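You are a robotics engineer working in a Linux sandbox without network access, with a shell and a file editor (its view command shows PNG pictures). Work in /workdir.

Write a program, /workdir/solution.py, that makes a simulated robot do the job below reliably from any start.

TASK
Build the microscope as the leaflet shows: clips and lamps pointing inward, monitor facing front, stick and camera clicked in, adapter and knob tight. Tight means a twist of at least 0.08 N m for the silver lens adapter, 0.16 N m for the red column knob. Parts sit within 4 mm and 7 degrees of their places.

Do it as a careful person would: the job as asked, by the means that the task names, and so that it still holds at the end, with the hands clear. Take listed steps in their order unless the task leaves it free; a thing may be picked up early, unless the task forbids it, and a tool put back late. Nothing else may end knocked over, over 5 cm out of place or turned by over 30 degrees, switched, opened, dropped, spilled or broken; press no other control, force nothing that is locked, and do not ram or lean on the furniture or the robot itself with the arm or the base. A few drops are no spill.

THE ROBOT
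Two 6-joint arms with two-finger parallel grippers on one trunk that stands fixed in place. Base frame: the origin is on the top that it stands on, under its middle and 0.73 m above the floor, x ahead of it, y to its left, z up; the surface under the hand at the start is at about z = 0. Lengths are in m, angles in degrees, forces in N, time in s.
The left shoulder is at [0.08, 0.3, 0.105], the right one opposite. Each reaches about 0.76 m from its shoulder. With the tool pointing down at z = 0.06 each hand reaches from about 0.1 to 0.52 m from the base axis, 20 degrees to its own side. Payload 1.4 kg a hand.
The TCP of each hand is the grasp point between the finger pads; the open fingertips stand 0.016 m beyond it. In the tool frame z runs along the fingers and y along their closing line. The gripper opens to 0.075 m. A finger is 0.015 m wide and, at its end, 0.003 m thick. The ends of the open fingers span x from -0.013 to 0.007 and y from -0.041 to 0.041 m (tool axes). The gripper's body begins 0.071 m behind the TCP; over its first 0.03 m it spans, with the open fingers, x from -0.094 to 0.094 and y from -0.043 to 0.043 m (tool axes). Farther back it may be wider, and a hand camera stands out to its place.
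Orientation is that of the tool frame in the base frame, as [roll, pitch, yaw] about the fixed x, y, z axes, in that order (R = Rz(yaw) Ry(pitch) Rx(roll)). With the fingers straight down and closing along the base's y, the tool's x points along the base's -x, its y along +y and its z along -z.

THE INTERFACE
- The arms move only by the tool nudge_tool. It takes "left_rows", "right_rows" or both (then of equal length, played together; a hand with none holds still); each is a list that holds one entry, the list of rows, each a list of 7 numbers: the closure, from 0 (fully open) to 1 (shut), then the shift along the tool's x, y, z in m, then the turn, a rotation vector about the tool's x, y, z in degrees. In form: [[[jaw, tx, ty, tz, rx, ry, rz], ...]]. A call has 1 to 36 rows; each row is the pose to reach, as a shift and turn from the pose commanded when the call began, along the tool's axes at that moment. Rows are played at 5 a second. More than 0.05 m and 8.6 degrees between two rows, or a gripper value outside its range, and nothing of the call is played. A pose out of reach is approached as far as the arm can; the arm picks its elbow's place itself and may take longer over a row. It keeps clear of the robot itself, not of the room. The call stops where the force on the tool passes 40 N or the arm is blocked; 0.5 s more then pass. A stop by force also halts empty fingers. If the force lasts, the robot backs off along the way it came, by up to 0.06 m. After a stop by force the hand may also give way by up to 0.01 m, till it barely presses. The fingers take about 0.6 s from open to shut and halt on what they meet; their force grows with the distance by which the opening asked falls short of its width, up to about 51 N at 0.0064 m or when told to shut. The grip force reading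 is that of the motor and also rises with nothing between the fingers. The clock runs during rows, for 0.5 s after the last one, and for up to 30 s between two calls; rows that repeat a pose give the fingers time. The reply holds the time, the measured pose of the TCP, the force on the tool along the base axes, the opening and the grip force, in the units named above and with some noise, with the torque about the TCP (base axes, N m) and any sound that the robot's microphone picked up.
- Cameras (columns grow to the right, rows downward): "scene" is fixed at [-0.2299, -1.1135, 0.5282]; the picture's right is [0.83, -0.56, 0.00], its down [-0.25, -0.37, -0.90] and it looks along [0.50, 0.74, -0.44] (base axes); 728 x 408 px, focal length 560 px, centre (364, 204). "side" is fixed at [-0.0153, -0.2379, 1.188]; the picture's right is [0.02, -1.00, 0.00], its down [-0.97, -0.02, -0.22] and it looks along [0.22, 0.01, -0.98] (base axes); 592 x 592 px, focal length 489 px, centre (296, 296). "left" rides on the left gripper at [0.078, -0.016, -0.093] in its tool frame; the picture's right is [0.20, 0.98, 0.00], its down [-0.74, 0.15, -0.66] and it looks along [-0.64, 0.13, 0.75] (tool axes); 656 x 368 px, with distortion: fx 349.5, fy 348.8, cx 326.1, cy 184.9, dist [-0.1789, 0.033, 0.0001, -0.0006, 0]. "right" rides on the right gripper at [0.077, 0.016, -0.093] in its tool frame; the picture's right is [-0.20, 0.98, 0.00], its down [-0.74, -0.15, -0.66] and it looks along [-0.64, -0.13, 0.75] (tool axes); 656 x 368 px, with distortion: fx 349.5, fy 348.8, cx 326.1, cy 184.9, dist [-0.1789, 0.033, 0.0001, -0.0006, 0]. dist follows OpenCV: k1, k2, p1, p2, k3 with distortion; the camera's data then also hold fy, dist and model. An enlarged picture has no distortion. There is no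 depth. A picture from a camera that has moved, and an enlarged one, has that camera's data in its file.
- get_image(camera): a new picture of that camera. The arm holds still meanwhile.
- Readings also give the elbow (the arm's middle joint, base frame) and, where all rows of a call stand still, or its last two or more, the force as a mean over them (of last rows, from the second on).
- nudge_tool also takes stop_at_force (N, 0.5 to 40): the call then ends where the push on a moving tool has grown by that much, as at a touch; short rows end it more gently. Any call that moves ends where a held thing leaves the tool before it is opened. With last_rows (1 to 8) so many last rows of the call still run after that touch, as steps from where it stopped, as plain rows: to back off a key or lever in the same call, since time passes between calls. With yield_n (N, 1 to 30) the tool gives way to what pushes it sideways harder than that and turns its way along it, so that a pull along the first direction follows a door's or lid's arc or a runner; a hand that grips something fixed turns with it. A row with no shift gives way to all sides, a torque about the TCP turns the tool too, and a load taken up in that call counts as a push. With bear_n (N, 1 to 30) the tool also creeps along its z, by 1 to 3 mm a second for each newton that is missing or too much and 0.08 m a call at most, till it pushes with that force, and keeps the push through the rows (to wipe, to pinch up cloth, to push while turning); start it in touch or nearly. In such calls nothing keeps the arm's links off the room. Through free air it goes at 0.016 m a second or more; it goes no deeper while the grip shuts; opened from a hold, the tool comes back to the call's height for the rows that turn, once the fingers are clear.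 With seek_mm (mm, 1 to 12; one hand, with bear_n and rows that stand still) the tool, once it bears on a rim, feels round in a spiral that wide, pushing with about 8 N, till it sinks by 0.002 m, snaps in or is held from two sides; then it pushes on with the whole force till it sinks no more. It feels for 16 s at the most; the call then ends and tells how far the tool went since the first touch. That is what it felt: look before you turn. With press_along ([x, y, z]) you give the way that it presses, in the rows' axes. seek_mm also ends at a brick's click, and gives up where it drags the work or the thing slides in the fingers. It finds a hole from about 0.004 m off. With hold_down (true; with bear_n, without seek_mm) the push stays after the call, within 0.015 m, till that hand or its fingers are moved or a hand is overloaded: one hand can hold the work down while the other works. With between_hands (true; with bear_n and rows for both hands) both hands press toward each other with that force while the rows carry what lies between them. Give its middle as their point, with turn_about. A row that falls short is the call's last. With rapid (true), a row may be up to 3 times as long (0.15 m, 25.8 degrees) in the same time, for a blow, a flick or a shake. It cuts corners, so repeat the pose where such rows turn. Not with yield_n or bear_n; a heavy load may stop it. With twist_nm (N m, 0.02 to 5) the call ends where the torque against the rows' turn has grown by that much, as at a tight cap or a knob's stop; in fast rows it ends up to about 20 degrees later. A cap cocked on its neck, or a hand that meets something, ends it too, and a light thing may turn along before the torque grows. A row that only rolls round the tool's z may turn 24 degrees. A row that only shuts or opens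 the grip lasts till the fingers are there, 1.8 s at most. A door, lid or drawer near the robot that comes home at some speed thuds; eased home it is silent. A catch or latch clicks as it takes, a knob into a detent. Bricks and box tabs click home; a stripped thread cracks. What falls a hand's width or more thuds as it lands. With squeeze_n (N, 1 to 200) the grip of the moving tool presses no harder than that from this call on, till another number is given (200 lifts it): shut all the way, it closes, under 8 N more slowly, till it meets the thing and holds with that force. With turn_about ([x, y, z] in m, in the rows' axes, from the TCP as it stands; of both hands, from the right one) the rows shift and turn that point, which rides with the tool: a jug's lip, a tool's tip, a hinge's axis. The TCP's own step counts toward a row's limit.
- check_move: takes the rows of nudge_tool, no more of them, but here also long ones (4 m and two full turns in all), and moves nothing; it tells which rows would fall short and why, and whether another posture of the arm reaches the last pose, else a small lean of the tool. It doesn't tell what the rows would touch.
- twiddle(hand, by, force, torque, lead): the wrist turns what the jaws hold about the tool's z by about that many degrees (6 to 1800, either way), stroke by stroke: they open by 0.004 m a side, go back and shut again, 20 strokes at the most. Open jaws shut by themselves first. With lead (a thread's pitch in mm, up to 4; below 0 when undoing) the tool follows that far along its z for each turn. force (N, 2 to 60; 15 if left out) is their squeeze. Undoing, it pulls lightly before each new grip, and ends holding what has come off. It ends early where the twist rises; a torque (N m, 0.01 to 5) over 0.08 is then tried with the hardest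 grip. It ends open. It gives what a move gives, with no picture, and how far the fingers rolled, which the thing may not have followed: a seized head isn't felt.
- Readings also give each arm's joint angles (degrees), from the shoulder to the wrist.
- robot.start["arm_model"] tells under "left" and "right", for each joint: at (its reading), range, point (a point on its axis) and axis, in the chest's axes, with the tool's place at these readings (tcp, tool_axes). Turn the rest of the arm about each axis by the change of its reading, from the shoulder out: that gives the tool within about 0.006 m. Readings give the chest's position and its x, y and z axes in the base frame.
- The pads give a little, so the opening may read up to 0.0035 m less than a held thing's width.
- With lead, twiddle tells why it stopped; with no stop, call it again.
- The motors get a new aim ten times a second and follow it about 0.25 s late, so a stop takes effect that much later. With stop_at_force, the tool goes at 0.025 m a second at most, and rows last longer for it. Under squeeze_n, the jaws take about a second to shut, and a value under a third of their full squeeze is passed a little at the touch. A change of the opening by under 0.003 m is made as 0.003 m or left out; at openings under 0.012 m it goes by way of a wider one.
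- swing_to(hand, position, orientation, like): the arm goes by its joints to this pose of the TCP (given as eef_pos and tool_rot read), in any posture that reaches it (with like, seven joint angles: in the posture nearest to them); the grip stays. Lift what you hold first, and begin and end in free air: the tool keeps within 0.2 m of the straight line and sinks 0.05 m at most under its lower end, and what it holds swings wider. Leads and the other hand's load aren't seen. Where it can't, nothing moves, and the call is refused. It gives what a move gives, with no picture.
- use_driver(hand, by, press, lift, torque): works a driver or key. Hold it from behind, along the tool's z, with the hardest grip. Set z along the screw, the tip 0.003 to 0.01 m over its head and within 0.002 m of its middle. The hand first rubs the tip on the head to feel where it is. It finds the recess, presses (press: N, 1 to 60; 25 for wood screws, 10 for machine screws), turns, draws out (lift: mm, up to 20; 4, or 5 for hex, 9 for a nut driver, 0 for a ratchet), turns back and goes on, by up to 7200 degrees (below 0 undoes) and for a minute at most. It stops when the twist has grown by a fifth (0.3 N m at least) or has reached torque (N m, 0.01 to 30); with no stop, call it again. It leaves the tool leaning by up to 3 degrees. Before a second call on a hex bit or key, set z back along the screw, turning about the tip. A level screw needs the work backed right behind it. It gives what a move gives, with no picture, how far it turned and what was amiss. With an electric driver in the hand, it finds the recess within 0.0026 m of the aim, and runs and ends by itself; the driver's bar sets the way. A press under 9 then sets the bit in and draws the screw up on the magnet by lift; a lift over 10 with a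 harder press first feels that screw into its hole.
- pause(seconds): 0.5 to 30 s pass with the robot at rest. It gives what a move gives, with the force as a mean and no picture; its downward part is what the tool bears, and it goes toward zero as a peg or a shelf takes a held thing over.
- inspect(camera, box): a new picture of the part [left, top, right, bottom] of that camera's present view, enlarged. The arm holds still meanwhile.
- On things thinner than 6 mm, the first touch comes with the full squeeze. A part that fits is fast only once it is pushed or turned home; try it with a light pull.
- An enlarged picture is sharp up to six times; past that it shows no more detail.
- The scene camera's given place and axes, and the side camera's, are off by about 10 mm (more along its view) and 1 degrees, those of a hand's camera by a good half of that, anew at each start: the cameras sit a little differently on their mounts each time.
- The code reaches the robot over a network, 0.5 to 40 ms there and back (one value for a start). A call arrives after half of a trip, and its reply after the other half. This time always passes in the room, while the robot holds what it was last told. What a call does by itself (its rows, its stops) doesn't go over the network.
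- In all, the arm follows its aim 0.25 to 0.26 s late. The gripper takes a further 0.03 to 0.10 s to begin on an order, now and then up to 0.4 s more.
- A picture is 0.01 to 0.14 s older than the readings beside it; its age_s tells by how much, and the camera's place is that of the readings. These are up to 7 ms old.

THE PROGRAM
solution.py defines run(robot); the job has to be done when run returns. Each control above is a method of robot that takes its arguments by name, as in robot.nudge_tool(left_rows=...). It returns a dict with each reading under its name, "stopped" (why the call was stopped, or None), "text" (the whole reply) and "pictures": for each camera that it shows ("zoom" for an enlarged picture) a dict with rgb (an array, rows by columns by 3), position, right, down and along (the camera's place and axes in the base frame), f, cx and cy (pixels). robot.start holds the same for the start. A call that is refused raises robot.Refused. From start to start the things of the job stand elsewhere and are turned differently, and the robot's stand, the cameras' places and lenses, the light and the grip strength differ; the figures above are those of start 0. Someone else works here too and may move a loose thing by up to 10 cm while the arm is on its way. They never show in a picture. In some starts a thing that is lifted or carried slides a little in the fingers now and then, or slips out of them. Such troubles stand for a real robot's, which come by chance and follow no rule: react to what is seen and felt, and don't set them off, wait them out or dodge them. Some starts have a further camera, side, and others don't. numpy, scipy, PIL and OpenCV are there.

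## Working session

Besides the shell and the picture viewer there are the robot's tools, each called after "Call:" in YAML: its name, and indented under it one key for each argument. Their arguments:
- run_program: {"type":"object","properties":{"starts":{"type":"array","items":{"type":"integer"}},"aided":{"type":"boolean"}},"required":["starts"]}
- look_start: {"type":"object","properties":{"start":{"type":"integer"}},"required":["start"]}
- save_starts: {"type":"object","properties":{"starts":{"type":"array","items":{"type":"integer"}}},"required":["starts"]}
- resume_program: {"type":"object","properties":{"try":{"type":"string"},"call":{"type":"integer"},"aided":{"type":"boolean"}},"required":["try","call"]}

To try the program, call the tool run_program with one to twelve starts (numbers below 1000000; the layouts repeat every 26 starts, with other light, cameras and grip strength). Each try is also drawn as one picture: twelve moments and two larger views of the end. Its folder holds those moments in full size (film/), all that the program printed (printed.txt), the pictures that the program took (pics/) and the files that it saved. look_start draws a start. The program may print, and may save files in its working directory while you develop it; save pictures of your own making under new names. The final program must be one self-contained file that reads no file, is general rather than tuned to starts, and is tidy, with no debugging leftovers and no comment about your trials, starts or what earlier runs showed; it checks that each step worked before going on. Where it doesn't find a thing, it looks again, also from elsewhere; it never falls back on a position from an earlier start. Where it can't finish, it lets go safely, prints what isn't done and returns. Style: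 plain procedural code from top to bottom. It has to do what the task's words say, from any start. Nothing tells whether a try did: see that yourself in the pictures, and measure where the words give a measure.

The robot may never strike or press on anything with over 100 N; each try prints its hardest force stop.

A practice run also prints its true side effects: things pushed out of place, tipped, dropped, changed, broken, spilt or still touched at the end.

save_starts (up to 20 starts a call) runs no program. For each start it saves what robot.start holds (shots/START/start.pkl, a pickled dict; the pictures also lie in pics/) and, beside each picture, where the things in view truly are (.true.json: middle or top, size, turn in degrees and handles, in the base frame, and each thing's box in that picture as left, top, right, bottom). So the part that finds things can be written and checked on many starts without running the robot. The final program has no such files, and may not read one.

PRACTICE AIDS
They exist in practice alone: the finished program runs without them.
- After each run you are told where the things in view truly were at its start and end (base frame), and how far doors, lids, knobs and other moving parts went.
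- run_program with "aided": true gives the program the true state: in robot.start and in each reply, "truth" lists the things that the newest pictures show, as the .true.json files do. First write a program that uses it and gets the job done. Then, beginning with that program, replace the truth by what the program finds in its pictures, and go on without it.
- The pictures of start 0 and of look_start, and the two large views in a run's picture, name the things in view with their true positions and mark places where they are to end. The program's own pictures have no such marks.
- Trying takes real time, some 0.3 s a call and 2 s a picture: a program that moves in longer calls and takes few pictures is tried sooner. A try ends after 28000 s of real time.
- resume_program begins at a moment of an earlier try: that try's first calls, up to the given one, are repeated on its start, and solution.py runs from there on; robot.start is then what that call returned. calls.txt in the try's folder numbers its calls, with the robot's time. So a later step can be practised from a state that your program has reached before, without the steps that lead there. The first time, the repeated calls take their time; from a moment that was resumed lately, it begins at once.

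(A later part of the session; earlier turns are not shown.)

```bash
cd /workdir; cat src/40_arm.py src/50_move.py
```

```text
# ---------------------------------------------------------------------------------------------------
# The arms: kinematics, the gap between read and true joints, and the room that they take up
# ---------------------------------------------------------------------------------------------------

SHOULDERS = {"left": np.array([0.06, 0.3, 0.105]), "right": np.array([0.06, -0.3, 0.105])}
AXES = np.array([(0, 0, 1), (0, 1, 0), (0, 1, 0), (0, 1, 0), (-1, 0, 0), (0, 0, -1)], float)
LINKS = np.array([(0, 0, 0), (0.02, 0, 0), (0, 0, 0.264), (0.245, 0, 0.06), (0, 0, -0.074), (0, 0, 0)])
FINGERS_DOWN = pose(turn=(0, np.pi, 0))
FLANGE = pose((-0.044, 0, -0.1662)) @ FINGERS_DOWN
LOWEST = DEG * np.array([-146, -86, -63, -176, -87, -117])
HIGHEST = DEG * np.array([146, 116, 83, -3, 87, 117])
MASSES = np.array([0, 1.4, 1.0, 0.45, 0.4, 0.75])
MASS_CENTRES = np.array([(0, 0, 0), (0, 0, 0.13), (0.12, 0, 0.05), (0, 0, -0.05), (0, 0, -0.01), (0, 0, -0.08)])
GIVE = DEG * np.array([0, 0.12, 0.05, 0.4, 0.5, 0.3])             # usual bend of each joint per N m
DEAD_BAND = DEG * np.array([0.17, 0.4, 0.38, 0.4, 0.3, 0.35])     # how far a joint trails its aim
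STIFFNESS = np.array([80, 80, 80, 10, 10, 10.0])                   # N m per radian
HOME = DEG * np.array([0, 25, -15, -10, 0, 0])                    # where the readings of the TCP are best
PARKED = {"left": DEG * np.array([70, -22, 8, -48, 0, 0]), "right": DEG * np.array([-70, -22, 8, -48, 0, 0])}
FULL_OPENING = 75.0


def frames(arm, joints):
    """The frames of the six links and of the tool."""
    T, out = arm.foot, []
    for i in range(6):
        T = T @ pose(LINKS[i], np.multiply.outer(joints[..., i], AXES[i]))
        out.append(T)
    return np.stack(out + [T @ FLANGE], -3)


def tool_pose(arm, joints):
    return frames(arm, joints)[..., 6, :, :]


def joints_for(arm, T):
    """The joints that give tool pose(s) T; NaN where they are out of reach."""
    x, y, z, tcp = np.moveaxis((inv(arm.foot) @ T)[..., :3, :], -1, 0)
    wrist = tcp - 0.1662 * z - 0.044 * x
    waist = np.arctan2(wrist[..., 1], wrist[..., 0])
    c, s = np.cos(waist), np.sin(waist)
    swing = -np.arcsin(np.clip(z[..., 1] * c - z[..., 0] * s, -1, 1))
    pitch = np.arctan2(-z[..., 0] * c - z[..., 1] * s, -z[..., 2])
    ahead = np.stack([np.cos(pitch) * c, np.cos(pitch) * s, -np.sin(pitch)], -1)
    roll = np.arctan2((y * ahead).sum(-1), -(x * ahead).sum(-1))
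    out = np.hypot(wrist[..., 0], wrist[..., 1]) - 0.02 + 0.074 * np.sin(pitch)
    up = wrist[..., 2] + 0.074 * np.cos(pitch)
    upper, fore, span = 0.264, np.hypot(0.245, 0.06), np.hypot(out, up)
    with np.errstate(invalid="ignore"):
        shoulder = np.arctan2(out, up) - np.arccos((upper ** 2 + span ** 2 - fore ** 2) / (2 * upper * span))
        elbow = np.arccos((span ** 2 - upper ** 2 - fore ** 2) / (2 * upper * fore)) - np.arctan2(0.245, 0.06)
    return np.stack([waist, shoulder, elbow, pitch - shoulder - elbow, swing, roll], -1)


def gravity_torques(arm, joints):
    F = frames(arm, joints)[..., :6, :, :]
    centres = (F[..., :3, :3] @ MASS_CENTRES[..., None])[..., 0] + F[..., :3, 3]
    moments = np.flip(np.cumsum(np.flip(centres * MASSES[:, None], -2), -2), -2)
    levers = moments - np.cumsum(MASSES[::-1])[::-1, None] * F[..., :3, 3]
    return (np.cross(levers, -9.81 * UP) * (F[..., :3, :3] @ AXES[..., None])[..., 0]).sum(-1)


def jacobian(arm, joints, point):
    """For each joint, how fast a point on the tool moves and turns with it."""
    F = frames(arm, joints)[..., :6, :, :]
    axes = (F[..., :3, :3] @ AXES[..., None])[..., 0]
    return np.concatenate([np.cross(axes, point - F[..., :3, 3]), axes], -1)


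def lean_for(arm, joints, point, force):
    """How far the aim has to lie beyond the joints to push with a force at a point."""
    return (jacobian(arm, joints, point)[..., :3] @ np.asarray(force)[..., None])[..., 0] / STIFFNESS


def true_joints(arm, read):
    return read + arm.offsets + arm.give * gravity_torques(arm, read)


def read_joints(arm, true):
    return true - arm.offsets - arm.give * gravity_torques(arm, true - arm.offsets)


def joint_room(arm, joints):
    """Angle left to the nearest joint limit; negative out of reach."""
    read = joints - arm.offsets
    return np.nan_to_num(np.minimum(read - LOWEST, HIGHEST - read), nan=-1).min(-1)


def finger_shape(opening):
    """Both fingers and the rail as the hand's camera sees them, in the tool frame."""
    sections = [(15.6, 5.65, -7.3, 0, 2.87), (-11.5, 5.9, -29.6, 0.77, 7.55), (-47.5, 6, -62.2, 3.05, 22.4),
                (-70, 6, -96, 3.05, 24)]
    solids = [block(-94, 7, -43, 43, -90, -68, edges="")]
    for side in (1, -1):
        rims = [MM * np.array([(x, side * (opening / 2 + y), z) for x, y in
                               ((front, inner), (front, outer), (back, outer), (back, inner))])
                for z, front, back, inner, outer in sections]
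        for a, b, edges in zip(rims, rims[1:], ([(1, 5), (3, 7), (0, 1), (0, 3)], [(1, 5), (3, 7)], [])):
            c = np.vstack([a, b])
            solids.append(solid(c, [(c[i], c[j]) for i, j in edges]))
    return shape(*solids, step=1 * MM)


@lru_cache(64)
def arm_balls(hand, opening):
    """Balls (link, x, y, z, radius) that wrap an arm, all but the last 5 mm of its fingers."""
    balls = [(1, 0, 0, z, 44) for z in (130, 175, 220, 264)] + [(2, x, 0, 60, 40) for x in range(35, 246, 35)]
    balls += [(3, 0, 0, 0, 46), (3, 62, 0, -20, 38), (3, 66, 0, -74, 50), (4, 0, 0, 8, 40)]
    balls += [(6, -44, 0, z, 36) for z in (-100, -120, -140, -160)] + [(6, -82, 0, -100, 24)]
    balls += [(6, x, y, -80, 16) for x in (-86, -65, -44, -23, -3) for y in (-32, -11, 11, 32)]
    side = 1 if hand == "right" else -1
    balls += [(6, -15 + 96 * t, side * 17 * t, -120 + 20 * t, 12) for t in np.linspace(0.15, 0.85, 6)]
    balls += [(6, 81, side * 17, -101, 20)]
    for z, back, inner, outer in ((9.5, -12, 0, 4), (2, -19, 0.3, 5.2), (-6, -25, 0.6, 6.6), (-15, -33, 1, 9),
                                  (-25, -42, 1.6, 13), (-36, -53, 2.3, 18), (-48, -72, 3, 22.5), (-61, -96, 3, 24)):
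        r = (outer - inner) / 2
        for x in np.linspace(6 - r, back + r, 2 + int((6 - back) / (8 + r))):
            balls += [(6, x, way * (opening / 2 + inner + r), z, r) for way in (1, -1)]
    return np.array(balls) * [1, MM, MM, MM, MM]


def placed_balls(arm, joints, opening, load=None):
    """Centres and radii of the balls round an arm, and round its load, at each row of joints."""
    balls = arm_balls(arm.hand, opening)
    if load:
        S = shape_of(load.name)
        skin = apply(load.pose, np.vstack([S.corners[::2], S.points[::8], S.inside[::3]]))
        balls = np.vstack([balls, np.c_[np.full(len(skin), 6), skin, np.zeros(len(skin))]])
    F = frames(arm, joints)
    centres = [apply(F[..., link, :, :], balls[balls[:, 0] == link, 1:4]) for link in range(7)]
    return np.concatenate(centres, -2), balls[:, 4]


def other_arm(arm):
    return arm.job.arms["left" if arm.hand == "right" else "right"]


def clearance(arm, joints, opening, places, load=None, enough=0.02, beside=None):
    """Free distance round the arm at each row of joints, up to enough. The other arm is at beside, or else parked."""
    centres, radii = placed_balls(arm, joints.reshape(-1, 6), opening, load)
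    free = np.full(len(centres), enough)
    low, high = (centres - radii[:, None]).min(1) - enough, (centres + radii[:, None]).max(1) + enough

    def keep_off(box, distance):
        rows = np.flatnonzero(((high > box[0]) & (low < box[1])).all(1))
        inside = (np.abs(centres[rows] - box.mean(0)) < np.ptp(box, axis=0) / 2 + radii[:, None] + enough).all(2)
        row, ball = np.nonzero(inside)
        if len(row):
            np.minimum.at(free, rows[row], distance(centres[rows[row], ball]) - radii[ball])

    for name, T in places.items():
        S = shape_of(name)
        for solids in [S.solids] if S.visible else [[s] for s in S.solids]:
            corners = apply(T, np.vstack([s.corners for s in solids]))
            keep_off(np.array([corners.min(0), corners.max(0)]), lambda p: distances(apply(inv(T), p), solids))
    other = other_arm(arm)
    theirs, sizes = placed_balls(other, PARKED[other.hand] if beside is None else beside, other.opening)
    keep_off(np.array([theirs.min(0) - 0.05, theirs.max(0) + 0.05]), lambda p: (cdist(p, theirs) - sizes).min(1))
    hand = np.flatnonzero((np.arange(len(radii)) >= 15) & ((radii > 0.017) | (np.arange(len(radii)) % 4 == 0)))
    gaps = np.linalg.norm(centres[:, hand, None] - centres[:, None, :3], axis=-1) - radii[hand, None] - radii[:3]
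    return np.minimum(free, gaps.min((1, 2))).reshape(joints.shape[:-1])


# ---------------------------------------------------------------------------------------------------
# Moving
# ---------------------------------------------------------------------------------------------------

def read_pose(reply, hand):
    turn = Rotation.from_euler("xyz", reply[hand + "_tool_rot"], degrees=True)
    return pose(reply[hand + "_eef_pos"], turn.as_rotvec())


def take_readings(job, reply):
    for arm in job.arms.values():
        arm.read = joints_for(arm.stated, read_pose(reply, arm.hand))
        arm.joints = true_joints(arm, arm.read)
        arm.opening = reply[arm.hand + "_opening"] / MM


def tool(arm):
    return tool_pose(arm, arm.joints)


def send(arm, rows, **options):
    reply = arm.job.robot.nudge_tool(**{arm.hand + "_rows": [np.array(rows).tolist()]}, **options)
    take_readings(arm.job, reply)
    return reply


def play(arm, path, lean=0, **options):
    """Plays rows of true joints. Each joint's aim is led by its dead band in the way that it moves, and by lean."""
    lead, last, aims = np.clip(arm.aim - arm.read, -DEAD_BAND, DEAD_BAND), arm.read, [arm.aim]
    for joints, extra in zip(read_joints(arm, np.array(path)), np.broadcast_to(lean, np.shape(path))):
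        lead, last = np.clip(lead + 4 * (joints - last), -DEAD_BAND, DEAD_BAND), joints
        aims += list(joint_line(arm, aims[-1], np.clip(joints + lead + extra, LOWEST, HIGHEST), 0.04))
    for first in range(1, len(aims), 36):
        steps = to_vector(inv(tool_pose(arm.stated, arm.aim)) @ tool_pose(arm.stated, np.array(aims[first:first + 36])))
        reply = send(arm, [[1 - arm.jaw / FULL_OPENING, *step[:3], *step[3:] / DEG] for step in steps], **options)
        arm.aim = arm.read if reply["stopped"] else aims[first + len(steps) - 1]
        if reply["stopped"]:
            break
    return reply


def play_freely(arm, path):
    """Plays rows that should touch nothing. There the aim can be no farther off than the joints' friction explains."""
    if play(arm, path)["stopped"]:
        raise Trouble("the arm met something on its way")
    arm.aim = arm.read + np.clip(arm.aim - arm.read, -1.5 * DEAD_BAND, 1.5 * DEAD_BAND)


def set_jaw(arm, opening, **options):
    """Moves the fingers alone."""
    if opening == arm.jaw and not options:
        return
    arm.jaw = float(np.clip(opening, 0, FULL_OPENING))
    row = [1 - arm.jaw / FULL_OPENING, 0, 0, 0, 0, 0, 0]
    send(arm, [row] * 3, **options)


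def joint_line(arm, start, goal, step=0.03):
    """Rows from start to goal, straight in the joints."""
    T = tool_pose(arm, np.linspace(start, goal, 9))
    moves = to_vector(inv(T[:-1]) @ T[1:])
    longest = max(np.linalg.norm(moves[:, :3], axis=1).max() / step, np.linalg.norm(moves[:, 3:], axis=1).max() / (3.5 * step))
    return np.linspace(start, goal, 2 + int(8 * longest))[1:]


def straight_line(arm, goal, step=0.01):
    """Rows that take the tool straight to a pose."""
    start = tool(arm)
    move = to_vector(inv(start) @ goal)
    count = 1 + int(max(np.linalg.norm(move[:3]) / step, np.linalg.norm(move[3:]) / (5 * step)))
    path = joints_for(arm, start @ from_vector(np.linspace(0 * move, move, count + 1)[1:]))
    if joint_room(arm, path).min() < -3 * DEG:
        raise Trouble("the arm cannot reach that far")
    return path


def glide(arm, goal, step=0.01, within=None):
    """Goes straight to a pose and, given a tolerance in mm, corrects until the tool is that near."""
    for _ in range(7 if within else 1):
        play_freely(arm, straight_line(arm, goal, step))
        miss = to_vector(inv(tool(arm)) @ goal)
        if within and np.linalg.norm(miss * [1, 1, 1, 0.06, 0.06, 0.06]) < within * MM:
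            break


def obstacles(arm):
    return {name: T for name, T in arm.job.places.items() if not (arm.load and name == arm.load.name)}


def room_at(arm, joints):
    return clearance(arm, joints, arm.opening, obstacles(arm), arm.load, beside=other_arm(arm).joints)


def route(arm, goal):
    """Corners of a free way to the goal's joints, found by growing a tree from either end."""
    rng, ends = arm.job.rng, np.array([arm.joints, goal])
    at_ends = room_at(arm, ends)

    def free(a, b):
        path = joint_line(arm, a, b, 0.012)
        from_ends = np.linalg.norm(path[:, None] - ends, axis=-1)
        wanted = np.minimum(0.015, (at_ends - 1.5 * MM + 0.03 * from_ends).min(1))
        return (room_at(arm, path) > wanted).all()

    if free(*ends):
        return [goal]
    trees = [[[end]] for end in ends]
    for trial in range(600):
        mine, theirs = trees[trial % 2], trees[1 - trial % 2]
        branch = mine[rng.integers(len(mine))]
        pull = rng.uniform() * (ends[1 - trial % 2] - branch[-1]) * rng.integers(2)
        corner = branch[-1] + pull + rng.uniform(0.1, 0.6) * (rng.normal(size=6) * 0.6 - [0, 0.5, 0.5, 0, 0, 0])
        corner = np.clip(corner, LOWEST + arm.offsets + 3 * DEG, HIGHEST + arm.offsets - 3 * DEG)
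        if swing_is_safe(arm, corner) and free(branch[-1], corner):
            mine.append(branch + [corner])
            for other in sorted(theirs, key=lambda b: np.linalg.norm(b[-1] - corner))[:2]:
                if free(corner, other[-1]):
                    way = (mine[-1] + other[::-1])[::1 if trial % 2 == 0 else -1]
                    for i in range(len(way) - 2, 0, -1):
                        if free(way[i - 1], way[i + 1]):
                            del way[i]
                    return way[1:]
    raise Trouble("no free way was found")


def swing_is_safe(arm, joints):
    """Whether the wrist is well ahead of the waist's axis, where a tool pose names one posture only."""
    wrist = frames(arm, joints)[..., 4, :3, 3] - arm.foot[:3, 3]
    return wrist[..., 0] * np.cos(joints[..., 0]) + wrist[..., 1] * np.sin(joints[..., 0]) > 0.07


def travel(arm, goal):
    corners = [arm.joints] + route(arm, goal)
    play_freely(arm, np.vstack([joint_line(arm, a, b) for a, b in zip(corners, corners[1:])] + [goal]))


def rise(arm, height=0.3):
    """Straight up, leaning the tool outward no more than the wrist needs."""
    T, path = tool(arm), []
    lean = pose(turn=0.01 * np.array([np.sin(arm.joints[0]), -np.cos(arm.joints[0]), 0]))[:3, :3]
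    while T[2, 3] < height:
        T = raised(T, 0.015)
        for _ in range(12):
            if not joints_for(arm, T)[3] < -8 * DEG:
                T[:3, :3] = lean @ T[:3, :3]
        path.append(joints_for(arm, T))
    if path:
        play_freely(arm, path)
```

```bash
cd /workdir; cat src/60_sight.py; sed -n 1,170p src/70_look.py
```

```text
# ---------------------------------------------------------------------------------------------------
# Fitting shapes to pictures. Here poses and points are in the camera's frame.
# ---------------------------------------------------------------------------------------------------

def project(pic, points):
    return points[..., :2] / np.maximum(points[..., 2:], 1e-3) * pic.f + pic.centre


def ray_span(planes, eye, rays, grow):
    """Where each ray enters and leaves a convex solid."""
    slope = rays @ planes[:, :3].T
    t = (grow - planes[:, 3] - planes[:, :3] @ eye) / np.where(np.abs(slope) < 1e-12, 1e-12, slope)
    return np.where(slope <= -1e-12, t, 0).max(1), np.where(slope > -1e-12, t, 1).min(1)


def hidden(points, things):
    """Which points lie behind any of the things, each a shape, its pose and a margin."""
    out = np.zeros(len(points), bool)
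    for S, T, grow in things:
        eye, rays = inv(T)[:3, 3], points @ T[:3, :3]
        for s in S.solids:
            enter, leave = ray_span(s.planes, eye, rays, grow)
            hit = leave > enter
            for hole in s.holes if hit.any() else ():
                first, last = ray_span(hole.planes, eye, rays, 0.2 * MM)
                hit &= (first > enter) | (last < leave)
            out |= hit
    return out


def outline(S, eye):
    """A shape's edge points and their directions, with the flanks of its drums as seen from the eye."""
    points, ways = [S.points], [S.ways]
    for frame, ((r0, z0), (r1, z1)) in S.flanks:
        x, y, z = apply(inv(frame), [eye])[0]
        ratio = (r0 + (r1 - r0) * (z - z0) / (z1 - z0)) / np.hypot(x, y)
        for angle in np.arctan2(y, x) + np.arccos(ratio) * np.array([1, -1]) if abs(ratio) < 1 else ():
            a, b = apply(frame, [(r * np.cos(angle), r * np.sin(angle), h) for r, h in ((r0, z0), (r1, z1))])
            n = max(3, int(abs(z1 - z0) / S.step))
            points.append(np.linspace(a, b, n + 2)[1:-1])
            ways.append(np.tile((b - a) / np.linalg.norm(b - a), (n, 1)))
    return np.vstack(points), np.vstack(ways)


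def in_frame(pic, points, border=4):
    pixels = project(pic, points)
    return (points[..., 2] > 0.01) & (pixels > border).all(-1) & (pixels < pic.size - 1 - border).all(-1)


def visible_edges(pic, S, T, others):
    """The edge points that should show, in the shape's frame, and their normals in the picture."""
    points, ways = outline(S, inv(T)[:3, 3])
    C, D = apply(T, points), ways @ T[:3, :3].T
    along = D[:, :2] - C[:, :2] * D[:, 2:] / np.maximum(C[:, 2:], 1e-3)
    length = np.linalg.norm(along, axis=1)
    keep = np.flatnonzero(in_frame(pic, C) & (length > 0.15))
    keep = keep[~hidden(C[keep], [(S, T, -0.15 * MM), *others])]
    return points[keep], np.c_[-along[keep, 1], along[keep, 0]] / length[keep, None]


def nearest_edges(pic, pixels, normals, reach):
    """For each point the distance along its normal to the likeliest edge, and that edge's strength."""
    steps = np.arange(-reach - 2, reach + 3)
    line = pixels[:, None] + steps[:, None] * normals[:, None]
    grids = [(line + k * normals[:, None, ::-1] * [1, -1]).astype(np.float32) for k in range(-2, 3)]
    colour = np.mean([cv2.remap(pic.soft, g, None, cv2.INTER_LINEAR, borderMode=cv2.BORDER_REPLICATE) for g in grids], 0)
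    slope = np.sqrt(((colour[:, 2:] - colour[:, :-2]) ** 2).mean(2))
    a, b, c = slope[:, :-2], slope[:, 1:-1], slope[:, 2:]
    offsets = steps[2:-2] + np.clip(0.5 * (a - c) / np.minimum(a - 2 * b + c, -1e-6), -0.5, 0.5)
    contrast = b / (2 + 0.05 * colour[:, 2:-2].mean(2))
    strength = np.where((b >= a) & (b > c) & (contrast > 0.6), contrast ** 2 / (contrast ** 2 + 4), 0)
    best = np.arange(len(pixels)), (strength * np.exp(-2 * (offsets / reach) ** 2)).argmax(1)
    return offsets[best], strength[best]


def edge_slopes(pic, T, points, normals):
    """How far each edge moves in the picture for a small change of the pose."""
    C = apply(T, points)
    g = np.c_[normals, -(normals * C[:, :2]).sum(1) / C[:, 2]] * pic.f / C[:, 2:] @ T[:3, :3]
    return np.c_[g, np.cross(points, g)]


def refine(pic, S, T, guess, cover, others, reaches=(8, 5, 3, 2)):
    """Pulls a pose onto the nearest edges. Gives the pose, the share of edges met and the information gained."""
    prior = inv(cover)
    for reach in reaches:
        points, normals = visible_edges(pic, S, T, others)
        if len(points) < 12:
            return T, 0.0, np.zeros((6, 6))
        pixels = project(pic, apply(T, points))
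        offsets, strength = nearest_edges(pic, pixels, normals, reach)
        for scale in reach * np.array([0.5, 0.25, 0.25]):
            error = offsets + ((pixels - project(pic, apply(T, points))) * normals).sum(1)
            weight = strength / (1 + (error / scale) ** 2) ** 2 / reach ** 2
            J = edge_slopes(pic, T, points, normals)
            info = J.T @ (J * weight[:, None])
            T = T @ from_vector(np.linalg.solve(info + prior, J.T @ (weight * error) - prior @ to_vector(inv(guess) @ T)))
    return T, float(np.mean(strength * np.exp(-0.5 * error ** 2))), info


def edge_maps(pic, width):
    """For each of 12 directions, how strong an edge (0 to 255) lies within that many pixels."""
    if width not in pic.maps:
        if width == 0:
            gx, gy = (cv2.Sobel(pic.soft, -1, dx, 1 - dx, scale=0.25) for dx in (1, 0))
            xx, xy, yy = (cv2.blur(m.mean(2), (3, 3)) for m in (gx * gx, gx * gy, gy * gy))
            power = (xx + yy) / (2 + 0.05 * pic.soft.mean(2)) ** 2
            ways = [(float(np.cos(a)), float(np.sin(a))) for a in np.arange(12) * np.pi / 12]
            shares = np.array([(xx * c * c + 2 * xy * c * s + yy * s * s) / (xx + yy + 1e-6) for c, s in ways])
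            pic.maps[0] = np.clip(255 * shares ** 6 * power / (power + 4), 0, 255).astype(np.uint8)
        else:
            box = np.ones((width + 1, width + 1))
            pic.maps[width] = np.array([cv2.blur(cv2.dilate(m, box), box.shape) for m in edge_maps(pic, 0)])
    return pic.maps[width]


def colour_map(pic, colour):
    """How well each pixel suits a colour, judged against the table's. Anything but table earns half marks."""
    if colour not in pic.maps:
        ratio = np.log((pic.soft + 4) / (pic.table + 4)).astype(np.float32)
        light, red, blue = ratio.mean(2), ratio[..., 0] - ratio[..., 1], ratio[..., 2] - ratio[..., 1]
        table = np.hypot(red, blue) < 0.07
        light -= np.median(light[table]) if table.mean() > 0.05 else 0
        thing = np.maximum((red + blue - 0.14 + 0.13 * np.maximum(-0.55 - light, 0)) / 0.035, (np.abs(red - blue) - 0.3) / 0.06)
        grey = [thing, (0.5 - red) / 0.1, (0.45 - np.abs(blue - red)) / 0.1]
        tests = {"any": [thing], "grey": grey, "dark": [thing, (-0.3 - light) / 0.15], "pale": grey + [(light + 0.45) / 0.15],
                 "blue": [(blue - red - 0.45) / 0.12], "red": [(red - 0.75) / 0.12, (blue + 0.15) / 0.1],
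                 "wood": [(red - 0.35) / 0.07, (-0.1 - blue) / 0.07]}[colour]
        pic.maps[colour] = 0.5 + 0.25 * (np.tanh(thing / 2) + np.tanh(np.min(tests, 0) / 2))
    return pic.maps[colour]


def sample(pic, image, points, *layer):
    x, y = np.moveaxis(np.clip(project(pic, points) + 0.5, 0, pic.size - 1).astype(int), -1, 0)
    return image[(*layer, y, x)]


def colour_match(pic, S, poses):
    """The share of a shape's inside that is seen in its colour, at each pose."""
    total = sum(sample(pic, colour_map(pic, c), apply(poses, S.inside[S.colours == c])).sum(-1) for c in set(S.colours))
    return total / max(1, len(S.inside))


def fit(pic, S, guess, cover, others, rng):
    """Searches the poses that the covariance allows, narrowing down on the best, and refines those."""
    points, normals = visible_edges(pic, S, guess, others)
    if len(points) < 12:
        return guess, 0.0, np.zeros((6, 6))
    some = rng.permutation(len(points))[:160]
    points, normals = points[some], normals[some]
    ways = np.round(np.arctan2(normals[:, 1], normals[:, 0]) * 12 / np.pi).astype(int) % 12
    root, best = np.linalg.cholesky(cover), np.zeros((1, 6))
    for width, scale, count, keep in ((8, 1.2, 2500, 60), (4, 0.3, 1500, 30), (2, 0.1, 1000, 200)):
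        tried = best[rng.integers(len(best), size=count)] + scale * rng.normal(size=(count, 6))
        tried[0] = 0
        poses = guess @ from_vector(tried @ root.T)
        merit = sample(pic, edge_maps(pic, width), apply(poses, points), ways).mean(1) / 255
        merit = merit + 0.25 * colour_match(pic, S, poses) - 0.002 * (tried ** 2).sum(1)
        best = tried[np.argsort(-merit)[:keep]]
    results = []
    while len(best) and len(results) < 3:
        results.append(refine(pic, S, guess @ from_vector(root @ best[0]), guess, cover, others))
        best = best[np.linalg.norm(best - best[0], axis=1) > 1]
    return max(results, key=lambda r: r[1] + 0.25 * colour_match(pic, S, r[0]))


# ---------------------------------------------------------------------------------------------------
# Looking: pictures, calibration and the search for the parts
# ---------------------------------------------------------------------------------------------------

def picture_pose(picture):
    axes = np.array([picture["right"], picture["down"], picture["along"]]).T
    return pose(picture["position"], Rotation.from_matrix(axes).as_rotvec())


def camera_pose(arm, joints):
    return tool_pose(arm, joints) @ arm.mount


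def photograph(arm, points):
    """An enlarged picture from the hand's camera that takes in the points."""
    lens = arm.lens
    size = np.array(lens["rgb"].shape[1::-1])
    C = apply(inv(camera_pose(arm, arm.joints)), points)
    xy = np.clip(C[:, :2] / np.maximum(C[:, 2:], 0.02), -1.2, 1.2)
    r2 = (xy ** 2).sum(1, keepdims=True)
    pixels = xy * (1 + lens["dist"][0] * r2 + lens["dist"][1] * r2 ** 2) * lens["f"] + (lens["cx"], lens["cy"])
    low, high = np.clip(pixels.min(0) - 10, 0, size), np.clip(pixels.max(0) + 10, 0, size)
    half = np.maximum((high - low) / 2, size / 10)
    middle = np.clip((low + high) / 2, half, size - half)
    box = np.r_[middle - half, middle + half].round().astype(int).tolist()
    zoom = arm.job.robot.inspect(camera=arm.hand, box=box)["pictures"]["zoom"]
    read = joints_for(arm.stated, picture_pose(zoom) @ inv(arm.stated.mount))
    return SimpleNamespace(soft=cv2.GaussianBlur(np.asarray(zoom["rgb"], np.float32), (0, 0), 0.7), f=zoom["f"],
                           centre=np.array([zoom["cx"], zoom["cy"]]) - 0.5, size=np.array(zoom["rgb"].shape[1::-1]),
                           arm=arm, read=read, pose=camera_pose(arm, true_joints(arm, read)), table=arm.table,
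                           fingers=finger_shape(arm.opening), robot=robot_balls(arm.job), maps={})


def robot_balls(job):
    return np.vstack([np.column_stack(placed_balls(arm, arm.joints, arm.opening)) for arm in job.arms.values()])


def open_view(pic):
    """Where the picture shows something other than the robot."""
    if "open" not in pic.maps:
        mask = np.ones(pic.size[::-1], np.float32)
        centres = apply(inv(pic.pose), pic.robot[:, :3])
        for centre, radius in zip(centres, pic.robot[:, 3] + 2 * MM):
            if centre[2] > 2.5 * radius and np.abs(centre[:2]).max() < 1.5 * centre[2]:
                cv2.circle(mask, project(pic, centre).astype(int).tolist(), int(radius * pic.f / centre[2]), 0, -1)
        pic.maps["open"] = mask
    return pic.maps["open"]


def occluders(pic, name, T):
    """The fingers and the known things that may hide a thing at T, the latter set low to spare edges that rest on them."""
    job = pic.arm.job
    places = job.places | {part: T @ place for part, place in CONTENTS.get(name, {}).items() if part not in job.taken}
    if pic.arm.load:
        places[pic.arm.load.name] = pic.pose @ inv(pic.arm.mount) @ pic.arm.load.pose
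    target = project(pic, apply(inv(pic.pose) @ T, shape_of(name).corners))
    things = [(pic.fingers, inv(pic.arm.mount), 0.7 * MM)]
    for other, place in places.items():
        S, seen = shape_of(other), inv(pic.pose) @ place
        pixels = project(pic, apply(seen, S.corners))
        if other != name and S.visible and (pixels.min(0) < target.max(0)).all() and (pixels.max(0) > target.min(0)).all():
            things.append((S, inv(pic.pose) @ raised(place, -2 * MM), 0.5 * MM))
    return things


def measure(pic, name, guess, cover):
    """The pose of a thing near a guess, the share of its edges met, and the information gained."""
    T, score, info = fit(pic, shape_of(name), inv(pic.pose) @ guess, cover, occluders(pic, name, guess), pic.arm.job.rng)
    return pic.pose @ T, score, info


def viewpoints(arm, target, near, far):
    """Safe joints from which the camera sees a point from above, clear of the fingers and of the arm."""
    low, high = (0, 0.1, 0, near, 10 * DEG, -0.3), (2 * np.pi, 58 * DEG, 2 * np.pi, far, 16 * DEG, 0.3)
    around, slant, roll, distance, up, aside = arm.job.rng.uniform(low, high, (12000, 6)).T
    camera = (pose(target, np.outer(around, UP)) @ pose(turn=np.outer(slant, (0, 1, 0)))
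              @ pose(np.outer(distance, UP), np.outer(roll, UP)) @ FINGERS_DOWN @ pose(turn=np.c_[-up, aside, 0 * up]))
    joints = joints_for(arm, camera @ inv(arm.mount))
    joints = joints[joint_room(arm, joints) > 5 * DEG]
    joints = joints[swing_is_safe(arm, joints)][:700]
    if len(joints):
        joints = joints[room_at(arm, joints) > 0.019]
        centres, radii = placed_balls(arm, joints, arm.opening)
        sight = np.linspace(camera_pose(arm, joints)[:, :3, 3], target, 12, axis=1)[:, 2:]
        gaps = np.linalg.norm(centres[:, None, :15] - sight[:, :, None], axis=-1) - radii[:15]
        joints = joints[gaps.min((1, 2)) > 0.03]
    return joints


def park(arm):
    if np.abs(arm.joints - PARKED[arm.hand]).max() > 5 * DEG:
        travel(arm, PARKED[arm.hand])


def make_room(arm):
    park(other_arm(arm))


def views_of(job, target, half, count):
    """Wide pictures of a square of the table, from different sides."""
    by_reach = sorted(job.arms.values(), key=lambda a: abs(np.linalg.norm(target - SHOULDERS[a.hand]) - 0.33))
    for arm, far in zip(by_reach * 2, (0.48, 0.48, 0.7, 0.7)):
        make_room(arm)
        options = viewpoints(arm, target, 0.3, far)
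        if len(options) > 5:
            break
    else:
        return []
    set_jaw(arm, 0)
    ways = camera_pose(arm, options)[:, :3, 3] - target
    ways /= np.linalg.norm(ways, axis=1, keepdims=True)
    merit, pics = ways[:, 2].copy(), []
    for _ in range(count):
        best = np.argmax(merit - 0.05 * np.abs(options - arm.joints).max(1))
        travel(arm, options[best])
        pics.append(photograph(arm, target + half * np.array([(1, 1, 0), (1, -1, 0), (-1, 1, 0), (-1, -1, 0)])))
        merit -= np.maximum(0, 0.6 - np.linalg.norm(ways - ways[best], axis=1))
    return pics


def find_mount(arm):
    """Finds how the camera really sits, from its own view of the fingers, and the table's colour in it."""
    for target in ((0.35, 0.1, 0), (0.3, 0.0, 0), (0.4, 0.2, 0)):
        target = np.array(target) * (1, np.sign(SHOULDERS[arm.hand][1]), 1)
        options = viewpoints(arm, target, 0.35, 0.55)
        travel(arm, options[np.abs(options - arm.joints).max(1).argmin()])
        set_jaw(arm, 60)
        pic = photograph(arm, apply(camera_pose(arm, arm.joints), [(-0.8, -0.55, 1), (0.8, 0.5, 1)]))
        T, score, _ = fit(pic, pic.fingers, inv(arm.stated.mount), spread(6, 0.4), [], arm.job.rng)
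        colours = np.log(pic.soft[::4, ::4].reshape(-1, 3) + 4)
        colours = colours[colours.mean(1) > np.percentile(colours.mean(1), 35)]
        green = colours @ (-0.5, 1, -0.5)
        arm.table = np.exp(np.median(colours[green > np.percentile(green, 60)], 0)) - 4
        if score > 0.55:
            arm.mount = arm.seen_mount = inv(T)
            return
    raise Trouble(f"the {arm.hand} camera does not see its fingers")


def calibrate(job):
    """Fits the joints' offsets and give, the cameras' mounts, the arms' feet and the base's place to all views of it."""
    sizes = np.r_[DEG * np.array([0.6, 0.9, 0.9, 3, 3, 3, 0, 0.06, 0.07, 0.2, 0.3, 0.2]), [0.7 * MM] * 3, [0.25 * DEG] * 3,
                  [10 * MM] * 3, 0.3 * DEG, 0.6 * DEG, 0]
    start = job.places["base"]

    def misfit(x):
        job.places["base"], out = start @ at(20 * x[0], 20 * x[1], 0, 2 * x[2]), [0.01 * x[:3], x[3:]]
        for arm, v in zip(job.arms.values(), x[3:].reshape(2, -1) * sizes):
            arm.offsets, arm.give, arm.mount = v[:6], GIVE + v[6:12], from_vector(v[12:18]) @ arm.seen_mount
            arm.foot = arm.stated.foot @ from_vector(v[18:])
            gap = tool_pose(arm, true_joints(arm, HOME)) - tool_pose(arm.stated, HOME)
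            out.append(gap[:3, 3] / (2 * MM, 2 * MM, 4 * MM))
            if arm.sightings:
                read, seen, weight = map(np.array, zip(*arm.sightings))
                error = to_vector(inv(camera_pose(arm, true_joints(arm, read)) @ seen) @ job.places["base"])
                out.append((weight @ error[..., None]).ravel())
        return np.concatenate(out)

    job.calibration = least_squares(misfit, np.r_[0, 0, 0, job.calibration[3:]], loss="soft_l1", f_scale=2, max_nfev=12).x
    misfit(job.calibration)
    for arm in job.arms.values():
        arm.joints = true_joints(arm, arm.read)


def note_sighting(pic, T, info):
    seen = inv(pic.pose) @ T
    cover = 4 * inv(info + inv(spread(30, 10))) + spread(0.3, 0.12, inv(seen) @ inv(pic.arm.mount)) + spread(0.3, 0.05)
    pic.arm.sightings.append((pic.read, seen, np.linalg.cholesky(inv(cover)).T))
    calibrate(pic.arm.job)
```

```bash
cd /workdir; sed -n 171,400p src/70_look.py; cat src/80_plan.py
```

```text
def likely_poses(pics, name, middle, half, yaws, rest=np.eye(4)):
    """The best places on the table for a thing, by its colours in all pictures and by other colours around it."""
    cell, pad = 3 * MM, 50
    xs, ys = (m + cell * np.arange(-int(h / cell) - pad, int(h / cell) + pad) for m, h in zip(middle, half))
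    layers = {}

    def layer(colour, level):
        if (colour, level) not in layers:
            grid = np.stack(np.broadcast_arrays(xs[:, None], ys, 0.012 * level + 0.003), -1).astype(np.float32)
            total, weight = 0, 0.2
            for pic in pics:
                key = (level, *middle, *half)
                if key not in pic.maps:
                    pic.maps[key] = project(pic, apply(inv(pic.pose), grid)).astype(np.float32)
                seen = cv2.remap(open_view(pic), pic.maps[key], None, cv2.INTER_NEAREST)
                total = total + seen * cv2.remap(colour_map(pic, colour), pic.maps[key], None, cv2.INTER_LINEAR)
                weight = weight + seen
            layers[colour, level] = total / weight
        return layers[colour, level]

    S = shape_of(name)
    corners, inside = apply(rest, S.corners), apply(rest, S.inside)
    angles = np.arange(24) * np.pi / 12
    ways = np.c_[np.cos(angles), np.sin(angles), 0 * angles]
    body = inside.mean(0) * (1, 1, 0)
    halo = body + ways * (((corners - body) @ ways.T).max(0) + 4 * MM)[:, None]
    probes = [(inside, S.colours, 1 / len(inside)), (halo, ["any"] * len(halo), -1 / len(halo))]
    for part, place in CONTENTS.get(name, {}).items():
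        if part not in pics[0].arm.job.taken:
            probes.append((apply(place, shape_of(part).inside), shape_of(part).colours, 0.15 / len(shape_of(part).inside)))
    merit = np.zeros((len(yaws), len(xs) - 2 * pad, len(ys) - 2 * pad), np.float32)
    for plane, yaw in zip(merit, yaws):
        for points, colours, weight in probes:
            for (x, y, z), colour in zip(apply(at(yaw=yaw), points), colours):
                i, j = np.clip([pad + round(x / cell), pad + round(y / cell)], 0, 2 * pad)
                plane += weight * layer(colour, int(max(z, 0) / 0.012))[i:i + plane.shape[0], j:j + plane.shape[1]]
    found = []
    while len(found) < 40 and merit.max() > 0.15:
        k, i, j = np.unravel_index(merit.argmax(), merit.shape)
        found.append((pose((xs[i + pad], ys[j + pad], 0), yaws[k] * DEG * UP) @ rest, float(merit[k, i, j])))
        alike = np.abs((np.array(yaws) - yaws[k] + 180) % 360 - 180) < 100
        merit[alike, max(0, i - 6):i + 7, max(0, j - 6):j + 7] = -1
    return found


def find_base(job):
    """Looks along the table until the base is seen, then calibrates each arm on it from many postures."""
    for x, y in ((0.3, -0.22), (0.3, 0.05), (0.3, 0.25), (0.3, -0.4), (0.3, -0.1)) * 2:
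        for pic in views_of(job, np.array([x, y, 0]), 0.22, 1):
            guesses = likely_poses([pic], "base", (x, y), (0.12, 0.2), range(-20, 21, 5))[:2]
            fits = [measure(pic, "base", T, spread((8, 8, 12), (2.5, 2.5, 4))) for T, _ in guesses]
            T, score, info = max(fits, key=lambda f: f[1], default=(None, 0, None))
            if score > 0.45:
                job.places["base"] = pose(T[:3, 3] * (1, 1, 0), to_vector(T)[5] * UP)
                note_sighting(pic, T, info)
        if "base" in job.places:
            break
    else:
        raise Trouble("the base was not found")
    del job.places["anything"]
    for arm in (pic.arm, *[other for other in job.arms.values() if other is not pic.arm]):
        make_room(arm)
        set_jaw(arm, 0)
        base = job.places["surroundings"] = job.places["loose parts"] = job.places["base"]
        options = viewpoints(arm, apply(base, [(0.01, 0, 0.04)])[0], 0.24, 0.44)
        apart = np.minimum(np.linalg.norm(options - arm.joints, axis=1), 1)
        for count in range(min(14, len(options))):
            best = np.argmax(apart - 0.25 * np.abs(options - arm.joints).max(1))
            distance = np.linalg.norm(options - options[best], axis=1)
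            apart = distance if count == 0 else np.minimum(apart, distance)
            travel(arm, options[best])
            base, doubt = job.places["base"], max(0.25, 0.7 ** len(arm.sightings))
            pic = photograph(arm, apply(base, 1.1 * SHAPES["base"].corners))
            T, score, info = measure(pic, "base", base, spread(14 * doubt, 3 * doubt, inv(base) @ pic.pose))
            if score > 0.45:
                note_sighting(pic, T, info)
        if len(arm.sightings) < 6:
            raise Trouble(f"the {arm.hand} arm could not be calibrated")
    job.places["surroundings"] = job.places["loose parts"] = job.places["base"]


def overlaps(job, name, T):
    """Whether a thing at T would stand in something that is known."""
    inside = apply(T, shape_of(name).inside)
    return any(distances(apply(inv(place), inside), shape_of(other).solids).min() < -3 * MM for other, place in job.places.items()
               if other not in (name, "loose parts", "surroundings", *CONTENTS.get(name, ())))


def confirm(pics, name, guess):
    """Fits a thing in the three pictures that show it best; gives its mean pose and the mean share of edges met."""
    S = shape_of(name)
    shown = []
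    for pic in pics:
        points = apply(inv(pic.pose) @ guess, S.corners)
        share = np.mean(in_frame(pic, points) * sample(pic, open_view(pic), points))
        shown.append(share ** 4 * pic.f / abs(points[:, 2].mean()) if share > 0.6 else 0)
    pics = [pics[i] for i in np.argsort(shown)[-3:] if shown[i]]
    T, score, _ = max((measure(pic, name, guess, spread((6, 6, 1.5), (0.5, 0.5, 12))) for pic in pics),
                      key=lambda f: f[1], default=(guess, 0, None))
    if score < 0.3:
        return T, score / 2
    fits = [measure(pic, name, T, spread((2.5, 2.5, 1), (0.5, 0.5, 2))) for pic in pics]
    scores = np.array([f[1] for f in fits]) + 1e-3
    return T @ from_vector(np.average([to_vector(inv(T) @ f[0]) for f in fits], 0, scores ** 4)), scores.mean()


def spot(job, pics, name, middle, half):
    """Looks for a loose thing in pictures of a part of the table, and notes its place. Tells whether it was found."""
    turn = PARTS[kind_of(name)].turn
    yaws = to_vector(job.places["base"])[5] / DEG + (np.arange(-turn / 2, turn / 2, 7.5) if turn else np.zeros(1))
    guesses = [(T, merit) for T, merit in likely_poses(pics, name, middle, half, yaws) if not overlaps(job, name, T)]
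    fits = [(*confirm(pics, name, T), merit) for T, merit in guesses[:10] if merit > guesses[0][1] - 0.25]
    T, score, merit = max(fits, key=lambda f: f[1] + 0.5 * f[2], default=(None, 0, 0))
    if score < 0.3:
        return False
    job.places[name] = T
    for part, place in CONTENTS.get(name, {}).items():
        if part not in job.taken:
            job.places[part] = T @ place
    return True


def survey(job):
    """Finds all loose things on the table round the base."""
    base, pics = job.places["base"], []
    for shift in (0, 0.04, -0.04):
        for y, x in ((0.34, -0.07), (0.34, 0.16), (0.15, 0.16), (0.15, -0.07), (-0.22, -0.07), (-0.22, 0.16),
                     (-0.44, 0.16), (-0.44, -0.07)):
            pics += views_of(job, apply(base, [(x + shift, y + shift, 0)])[0], 0.135, 2)
        for name in LOOSE:
            if name not in job.places:
                spot(job, pics, name, base[:2, 3] + (0.04, -0.06), (0.28, 0.5))
        if all(name in job.places for name in LOOSE):
            del job.places["loose parts"]
            return
    raise Trouble("not found: " + ", ".join(name for name in LOOSE if name not in job.places))


def find_again(job, name):
    """Looks for a loose thing round its last place, and then farther afield."""
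    last = job.places.pop(name)[:3, 3] * (1, 1, 0)
    job.places["loose parts"] = job.places["base"]
    pics = []
    for half, shifts in ((0.13, [(0, 0)]), (0.25, product((-0.1, 0.1), repeat=2))):
        for shift in shifts:
            pics += views_of(job, last + (*shift, 0), 0.15, 3)
        if spot(job, pics, name, last[:2], (half, half)):
            del job.places["loose parts"]
            return
    raise Trouble(f"the {name} was not found again")


def begin(robot):
    job = SimpleNamespace(robot=robot, rng=np.random.default_rng(0), arms={}, calibration=np.zeros(51), taken=[], done=[],
                          places={"fixtures": np.eye(4), "anything": np.eye(4)})
    for hand in SHOULDERS:
        lens = robot.start["pictures"][hand]
        mount = inv(read_pose(robot.start, hand)) @ picture_pose(lens)
        stated = SimpleNamespace(foot=pose(SHOULDERS[hand]), mount=mount)
        job.arms[hand] = SimpleNamespace(job=job, hand=hand, lens=lens, stated=stated, foot=stated.foot, seen_mount=mount,
                                         mount=mount, offsets=np.zeros(6), give=GIVE, sightings=[],
                                         table=np.full(3, 128.0), jaw=FULL_OPENING, load=None)
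    take_readings(job, robot.start)
    for arm in job.arms.values():
        arm.aim = arm.read
    return job


# ---------------------------------------------------------------------------------------------------
# Choosing grasps that lead from where a part lies to where it goes
# ---------------------------------------------------------------------------------------------------

PAD = MM * np.array([-2, 0, 7])                                   # the spot of the fingers that pinches
TIPS = MM * np.array([(5.7, 0, 15.7), (-7.5, 0, 15.7)])
BACK = pose(np.outer([0, -0.017, -0.035], UP))                    # the way in and out along the fingers
WIDER = 16                                                        # opening beyond a part's width, to come round it
LOOSER = 10                                                       # the same, to leave it
EXTRA_MOVE = 0.45                                                 # cost of handing a part over or putting it down
YAWS = np.array([at(yaw=yaw) for yaw in range(0, 360, 15)])


def symmetries(name):
    return YAWS[::PARTS[kind_of(name)].turn // 15 or 1]


def above_floor(T, floor=0):
    return raised(T, np.maximum(0, floor + 2 * MM - apply(T, TIPS)[..., 2].min(-1)))


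def hand_balls(hand, width, grip):
    """Centres and radii of the balls round an open hand on its way in to a grip."""
    balls = arm_balls(hand, width + WIDER)
    balls = balls[balls[:, 0] == 6]
    return apply(grip @ BACK[::2], balls[:, 1:4]).reshape(-1, 3), np.tile(balls[:, 4], 2)


def grips_for(name, hand):
    """The ways to hold a part: tool poses in its frame, the widths pinched and a cost for being second best."""
    found = []
    for cost, width, points, azimuths in PARTS[kind_of(name)].pinches:
        for point, azimuth, tilt in product(points, azimuths, range(-102, 103, 6)):
            grip = above_floor(at(*point, azimuth - 90) @ pose(turn=(0, tilt * DEG, 0)) @ FINGERS_DOWN @ pose(-PAD))
            centres, radii = hand_balls(hand, width, grip)
            if (distances(centres, shape_of(name).solids) - radii).min() > 4 * MM:
                found.append((grip, width, cost + 0.001 * abs(tilt) + 0.05 * (tilt > 0)))
    poses, widths, costs = map(np.array, zip(*found))
    return SimpleNamespace(poses=poses, widths=widths, costs=costs)


def strain_of(ease):
    return np.where(ease > 0.1, 1.5 * (1 - np.minimum(ease, 1)) ** 2, np.inf)


def strain(arm, tools, openings, lift, places):
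    """How hard it is to come in to tool poses and lift from them: 0 with room to spare, infinite if it cannot be done."""
    poses = np.concatenate([tools[..., None, :, :] @ BACK, raised(tools[..., None, :, :], lift * np.array([0.3, 0.6, 1]))], -3)
    joints = joints_for(arm, poses)
    ease = np.where(swing_is_safe(arm, joints), joint_room(arm, joints) / (8 * DEG), -1).min(-1)
    for opening in np.unique(openings):
        some = (ease > 0.1) & (openings == opening)
        if some.any():
            ease[some] = np.minimum(ease[some], clearance(arm, joints[some], opening, places, enough=5 * MM).min(-1) / (5 * MM))
    return strain_of(ease)


def strain_on_table(arm, rests, grips, places):
    tools = above_floor(rests[:, None] @ grips.poses)
    return np.where(np.abs(tools[..., 2, 1]) < 0.25, strain(arm, tools, grips.widths + WIDER, 0.03, places), np.inf)


def strain_at_goal(arm, goals, grips, widths, depth, stroke, places):
    """The strain at each of the goals' turns, counting the stroke of a screwed part on from there."""
    each = strain(arm, goals[:, None] @ grips, widths + LOOSER, depth + 4 * MM, places)
    return np.max([np.roll(each, step, 0) for step in range(1 + stroke // 15)], 0)


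def free_spots(name, spots, places):
    """Those of the spots that leave room all round a part."""
    radius = np.linalg.norm(shape_of(name).corners[:, :2], axis=1).max()
    room = [distances(apply(inv(T), spots + 0.01 * UP), shape_of(other).solids) for other, T in places.items()
            if other != "fixtures"]
    return spots[np.min(room, 0) > radius + 0.02]


def plan_passes(job, name, grips, costs, places):
    """For each hand and grip, the least cost of going on by handing the part over in the air, and how that is done."""
    spots = free_spots(name, job.rng.uniform((0.26, -0.15, 0.12), (0.42, 0.15, 0.24), (600, 3)), places)[:200]
    meetings = pose(spots, job.rng.normal(size=spots.shape) * 0.3) @ YAWS[job.rng.integers(len(YAWS), size=len(spots))]
    passes = {}
    for giver, taker in permutations(job.arms.values()):
        give, take, after = grips[giver.hand], grips[taker.hand], costs[taker.hand]
        best, how = passes[giver.hand] = np.full(len(give.poses), np.inf), [None] * len(give.poses)
        if np.isinf(after.min()):
            continue
        giving = np.full((len(meetings), len(best)), np.nan)
        hands = [hand_balls(giver.hand, width, grip) for width, grip in zip(give.widths, give.poses)]
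        for j, turn in product(np.argsort(after)[:16], symmetries(name)[::max(1, len(symmetries(name)) // 4)]):
            grip, width = turn @ take.poses[j], take.widths[j]
            receiving = strain(taker, meetings @ grip, np.full(len(meetings), width + WIDER), 0.02, places)
            new = (receiving < 0.3) & np.isnan(giving[:, 0])
            giving[new] = strain(giver, meetings[new, None] @ give.poses, give.widths + WIDER, 0.02, places)
            both = np.nan_to_num(giving, nan=np.inf, posinf=np.inf) + receiving[:, None]
            centres, radii = hand_balls(taker.hand, width, grip)
            for i in np.flatnonzero(both.min(0) + after[j] < best):
                gap = (cdist(hands[i][0], centres) - hands[i][1][:, None] - radii).min()
                cost = both[:, i].min() + after[j] + strain_of(gap / (10 * MM))
                if cost < best[i]:
                    best[i] = cost
                    how[i] = SimpleNamespace(arm=taker, grip=grip, width=width, place=meetings[both[:, i].argmin()])
    return passes


def plan_moves(job, name, goal, depth, stroke):
    """How to take a part so that it can come down by depth into its goal and be turned there by stroke.

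    Where no one grasp does well, the plan has a hand-over, or a better place on the table to take it from."""
    places = {other: T for other, T in job.places.items() if other != name}
    turns = symmetries(name)
    grips = {hand: grips_for(name, hand) for hand in job.arms}
    taking = {hand: strain_on_table(job.arms[hand], job.places[name] @ turns, g, places) + g.costs / 5
              for hand, g in grips.items()}
    onward = {hand: strain_at_goal(job.arms[hand], goal @ turns, g.poses, g.widths, depth, stroke, places).min(0) + g.costs
              for hand, g in grips.items()}

    def cheapest(hand, after, receivers=None, rests=None):
        costs = taking[hand] + after
        turn, i = np.unravel_index(costs.argmin(), costs.shape)
        return SimpleNamespace(cost=costs.min(), arm=job.arms[hand], place=job.places[name] @ turns[turn],
                               grip=grips[hand].poses[i], width=grips[hand].widths[i],
                               receiver=receivers and receivers[i], rest=None if rests is None else rests[i])

    plans = [cheapest(hand, onward[hand]) for hand in grips]
    if min(plan.cost for plan in plans) > 0.2 + EXTRA_MOVE:
        passes = plan_passes(job, name, grips, onward, places)
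        for hand, (costs, receivers) in passes.items():
            plans.append(cheapest(hand, costs + EXTRA_MOVE, receivers))
            onward[hand] = np.minimum(onward[hand], costs + EXTRA_MOVE)
        spots = free_spots(name, job.rng.uniform((0.2, -0.6, 0), (0.42, 0.6, 0), (200, 3)), places)
        for spot in spots[:10] if shape_of(name).corners[:, 2].min() > -MM else ():
            if min(plan.cost for plan in plans) < 0.3 + min(costs.min() for costs in onward.values()) + EXTRA_MOVE:
                break
            rests = (pose(spot) @ YAWS).reshape(len(turns), -1, 4, 4)
            there = {hand: strain_on_table(job.arms[hand], rests.reshape(-1, 4, 4), g, places).reshape(*rests.shape[:2], -1)
                     for hand, g in grips.items()}
            after = np.min([(there[hand] + onward[hand] + grips[hand].costs / 5).min((0, 2)) for hand in grips], 0)
            for hand in grips:
                costs = (there[hand] + after[:, None]).reshape(len(YAWS), -1)
                plans.append(cheapest(hand, costs.min(0) + EXTRA_MOVE, rests=(pose(spot) @ YAWS)[costs.argmin(0)]))
    return min(plans, key=lambda plan: plan.cost)
```

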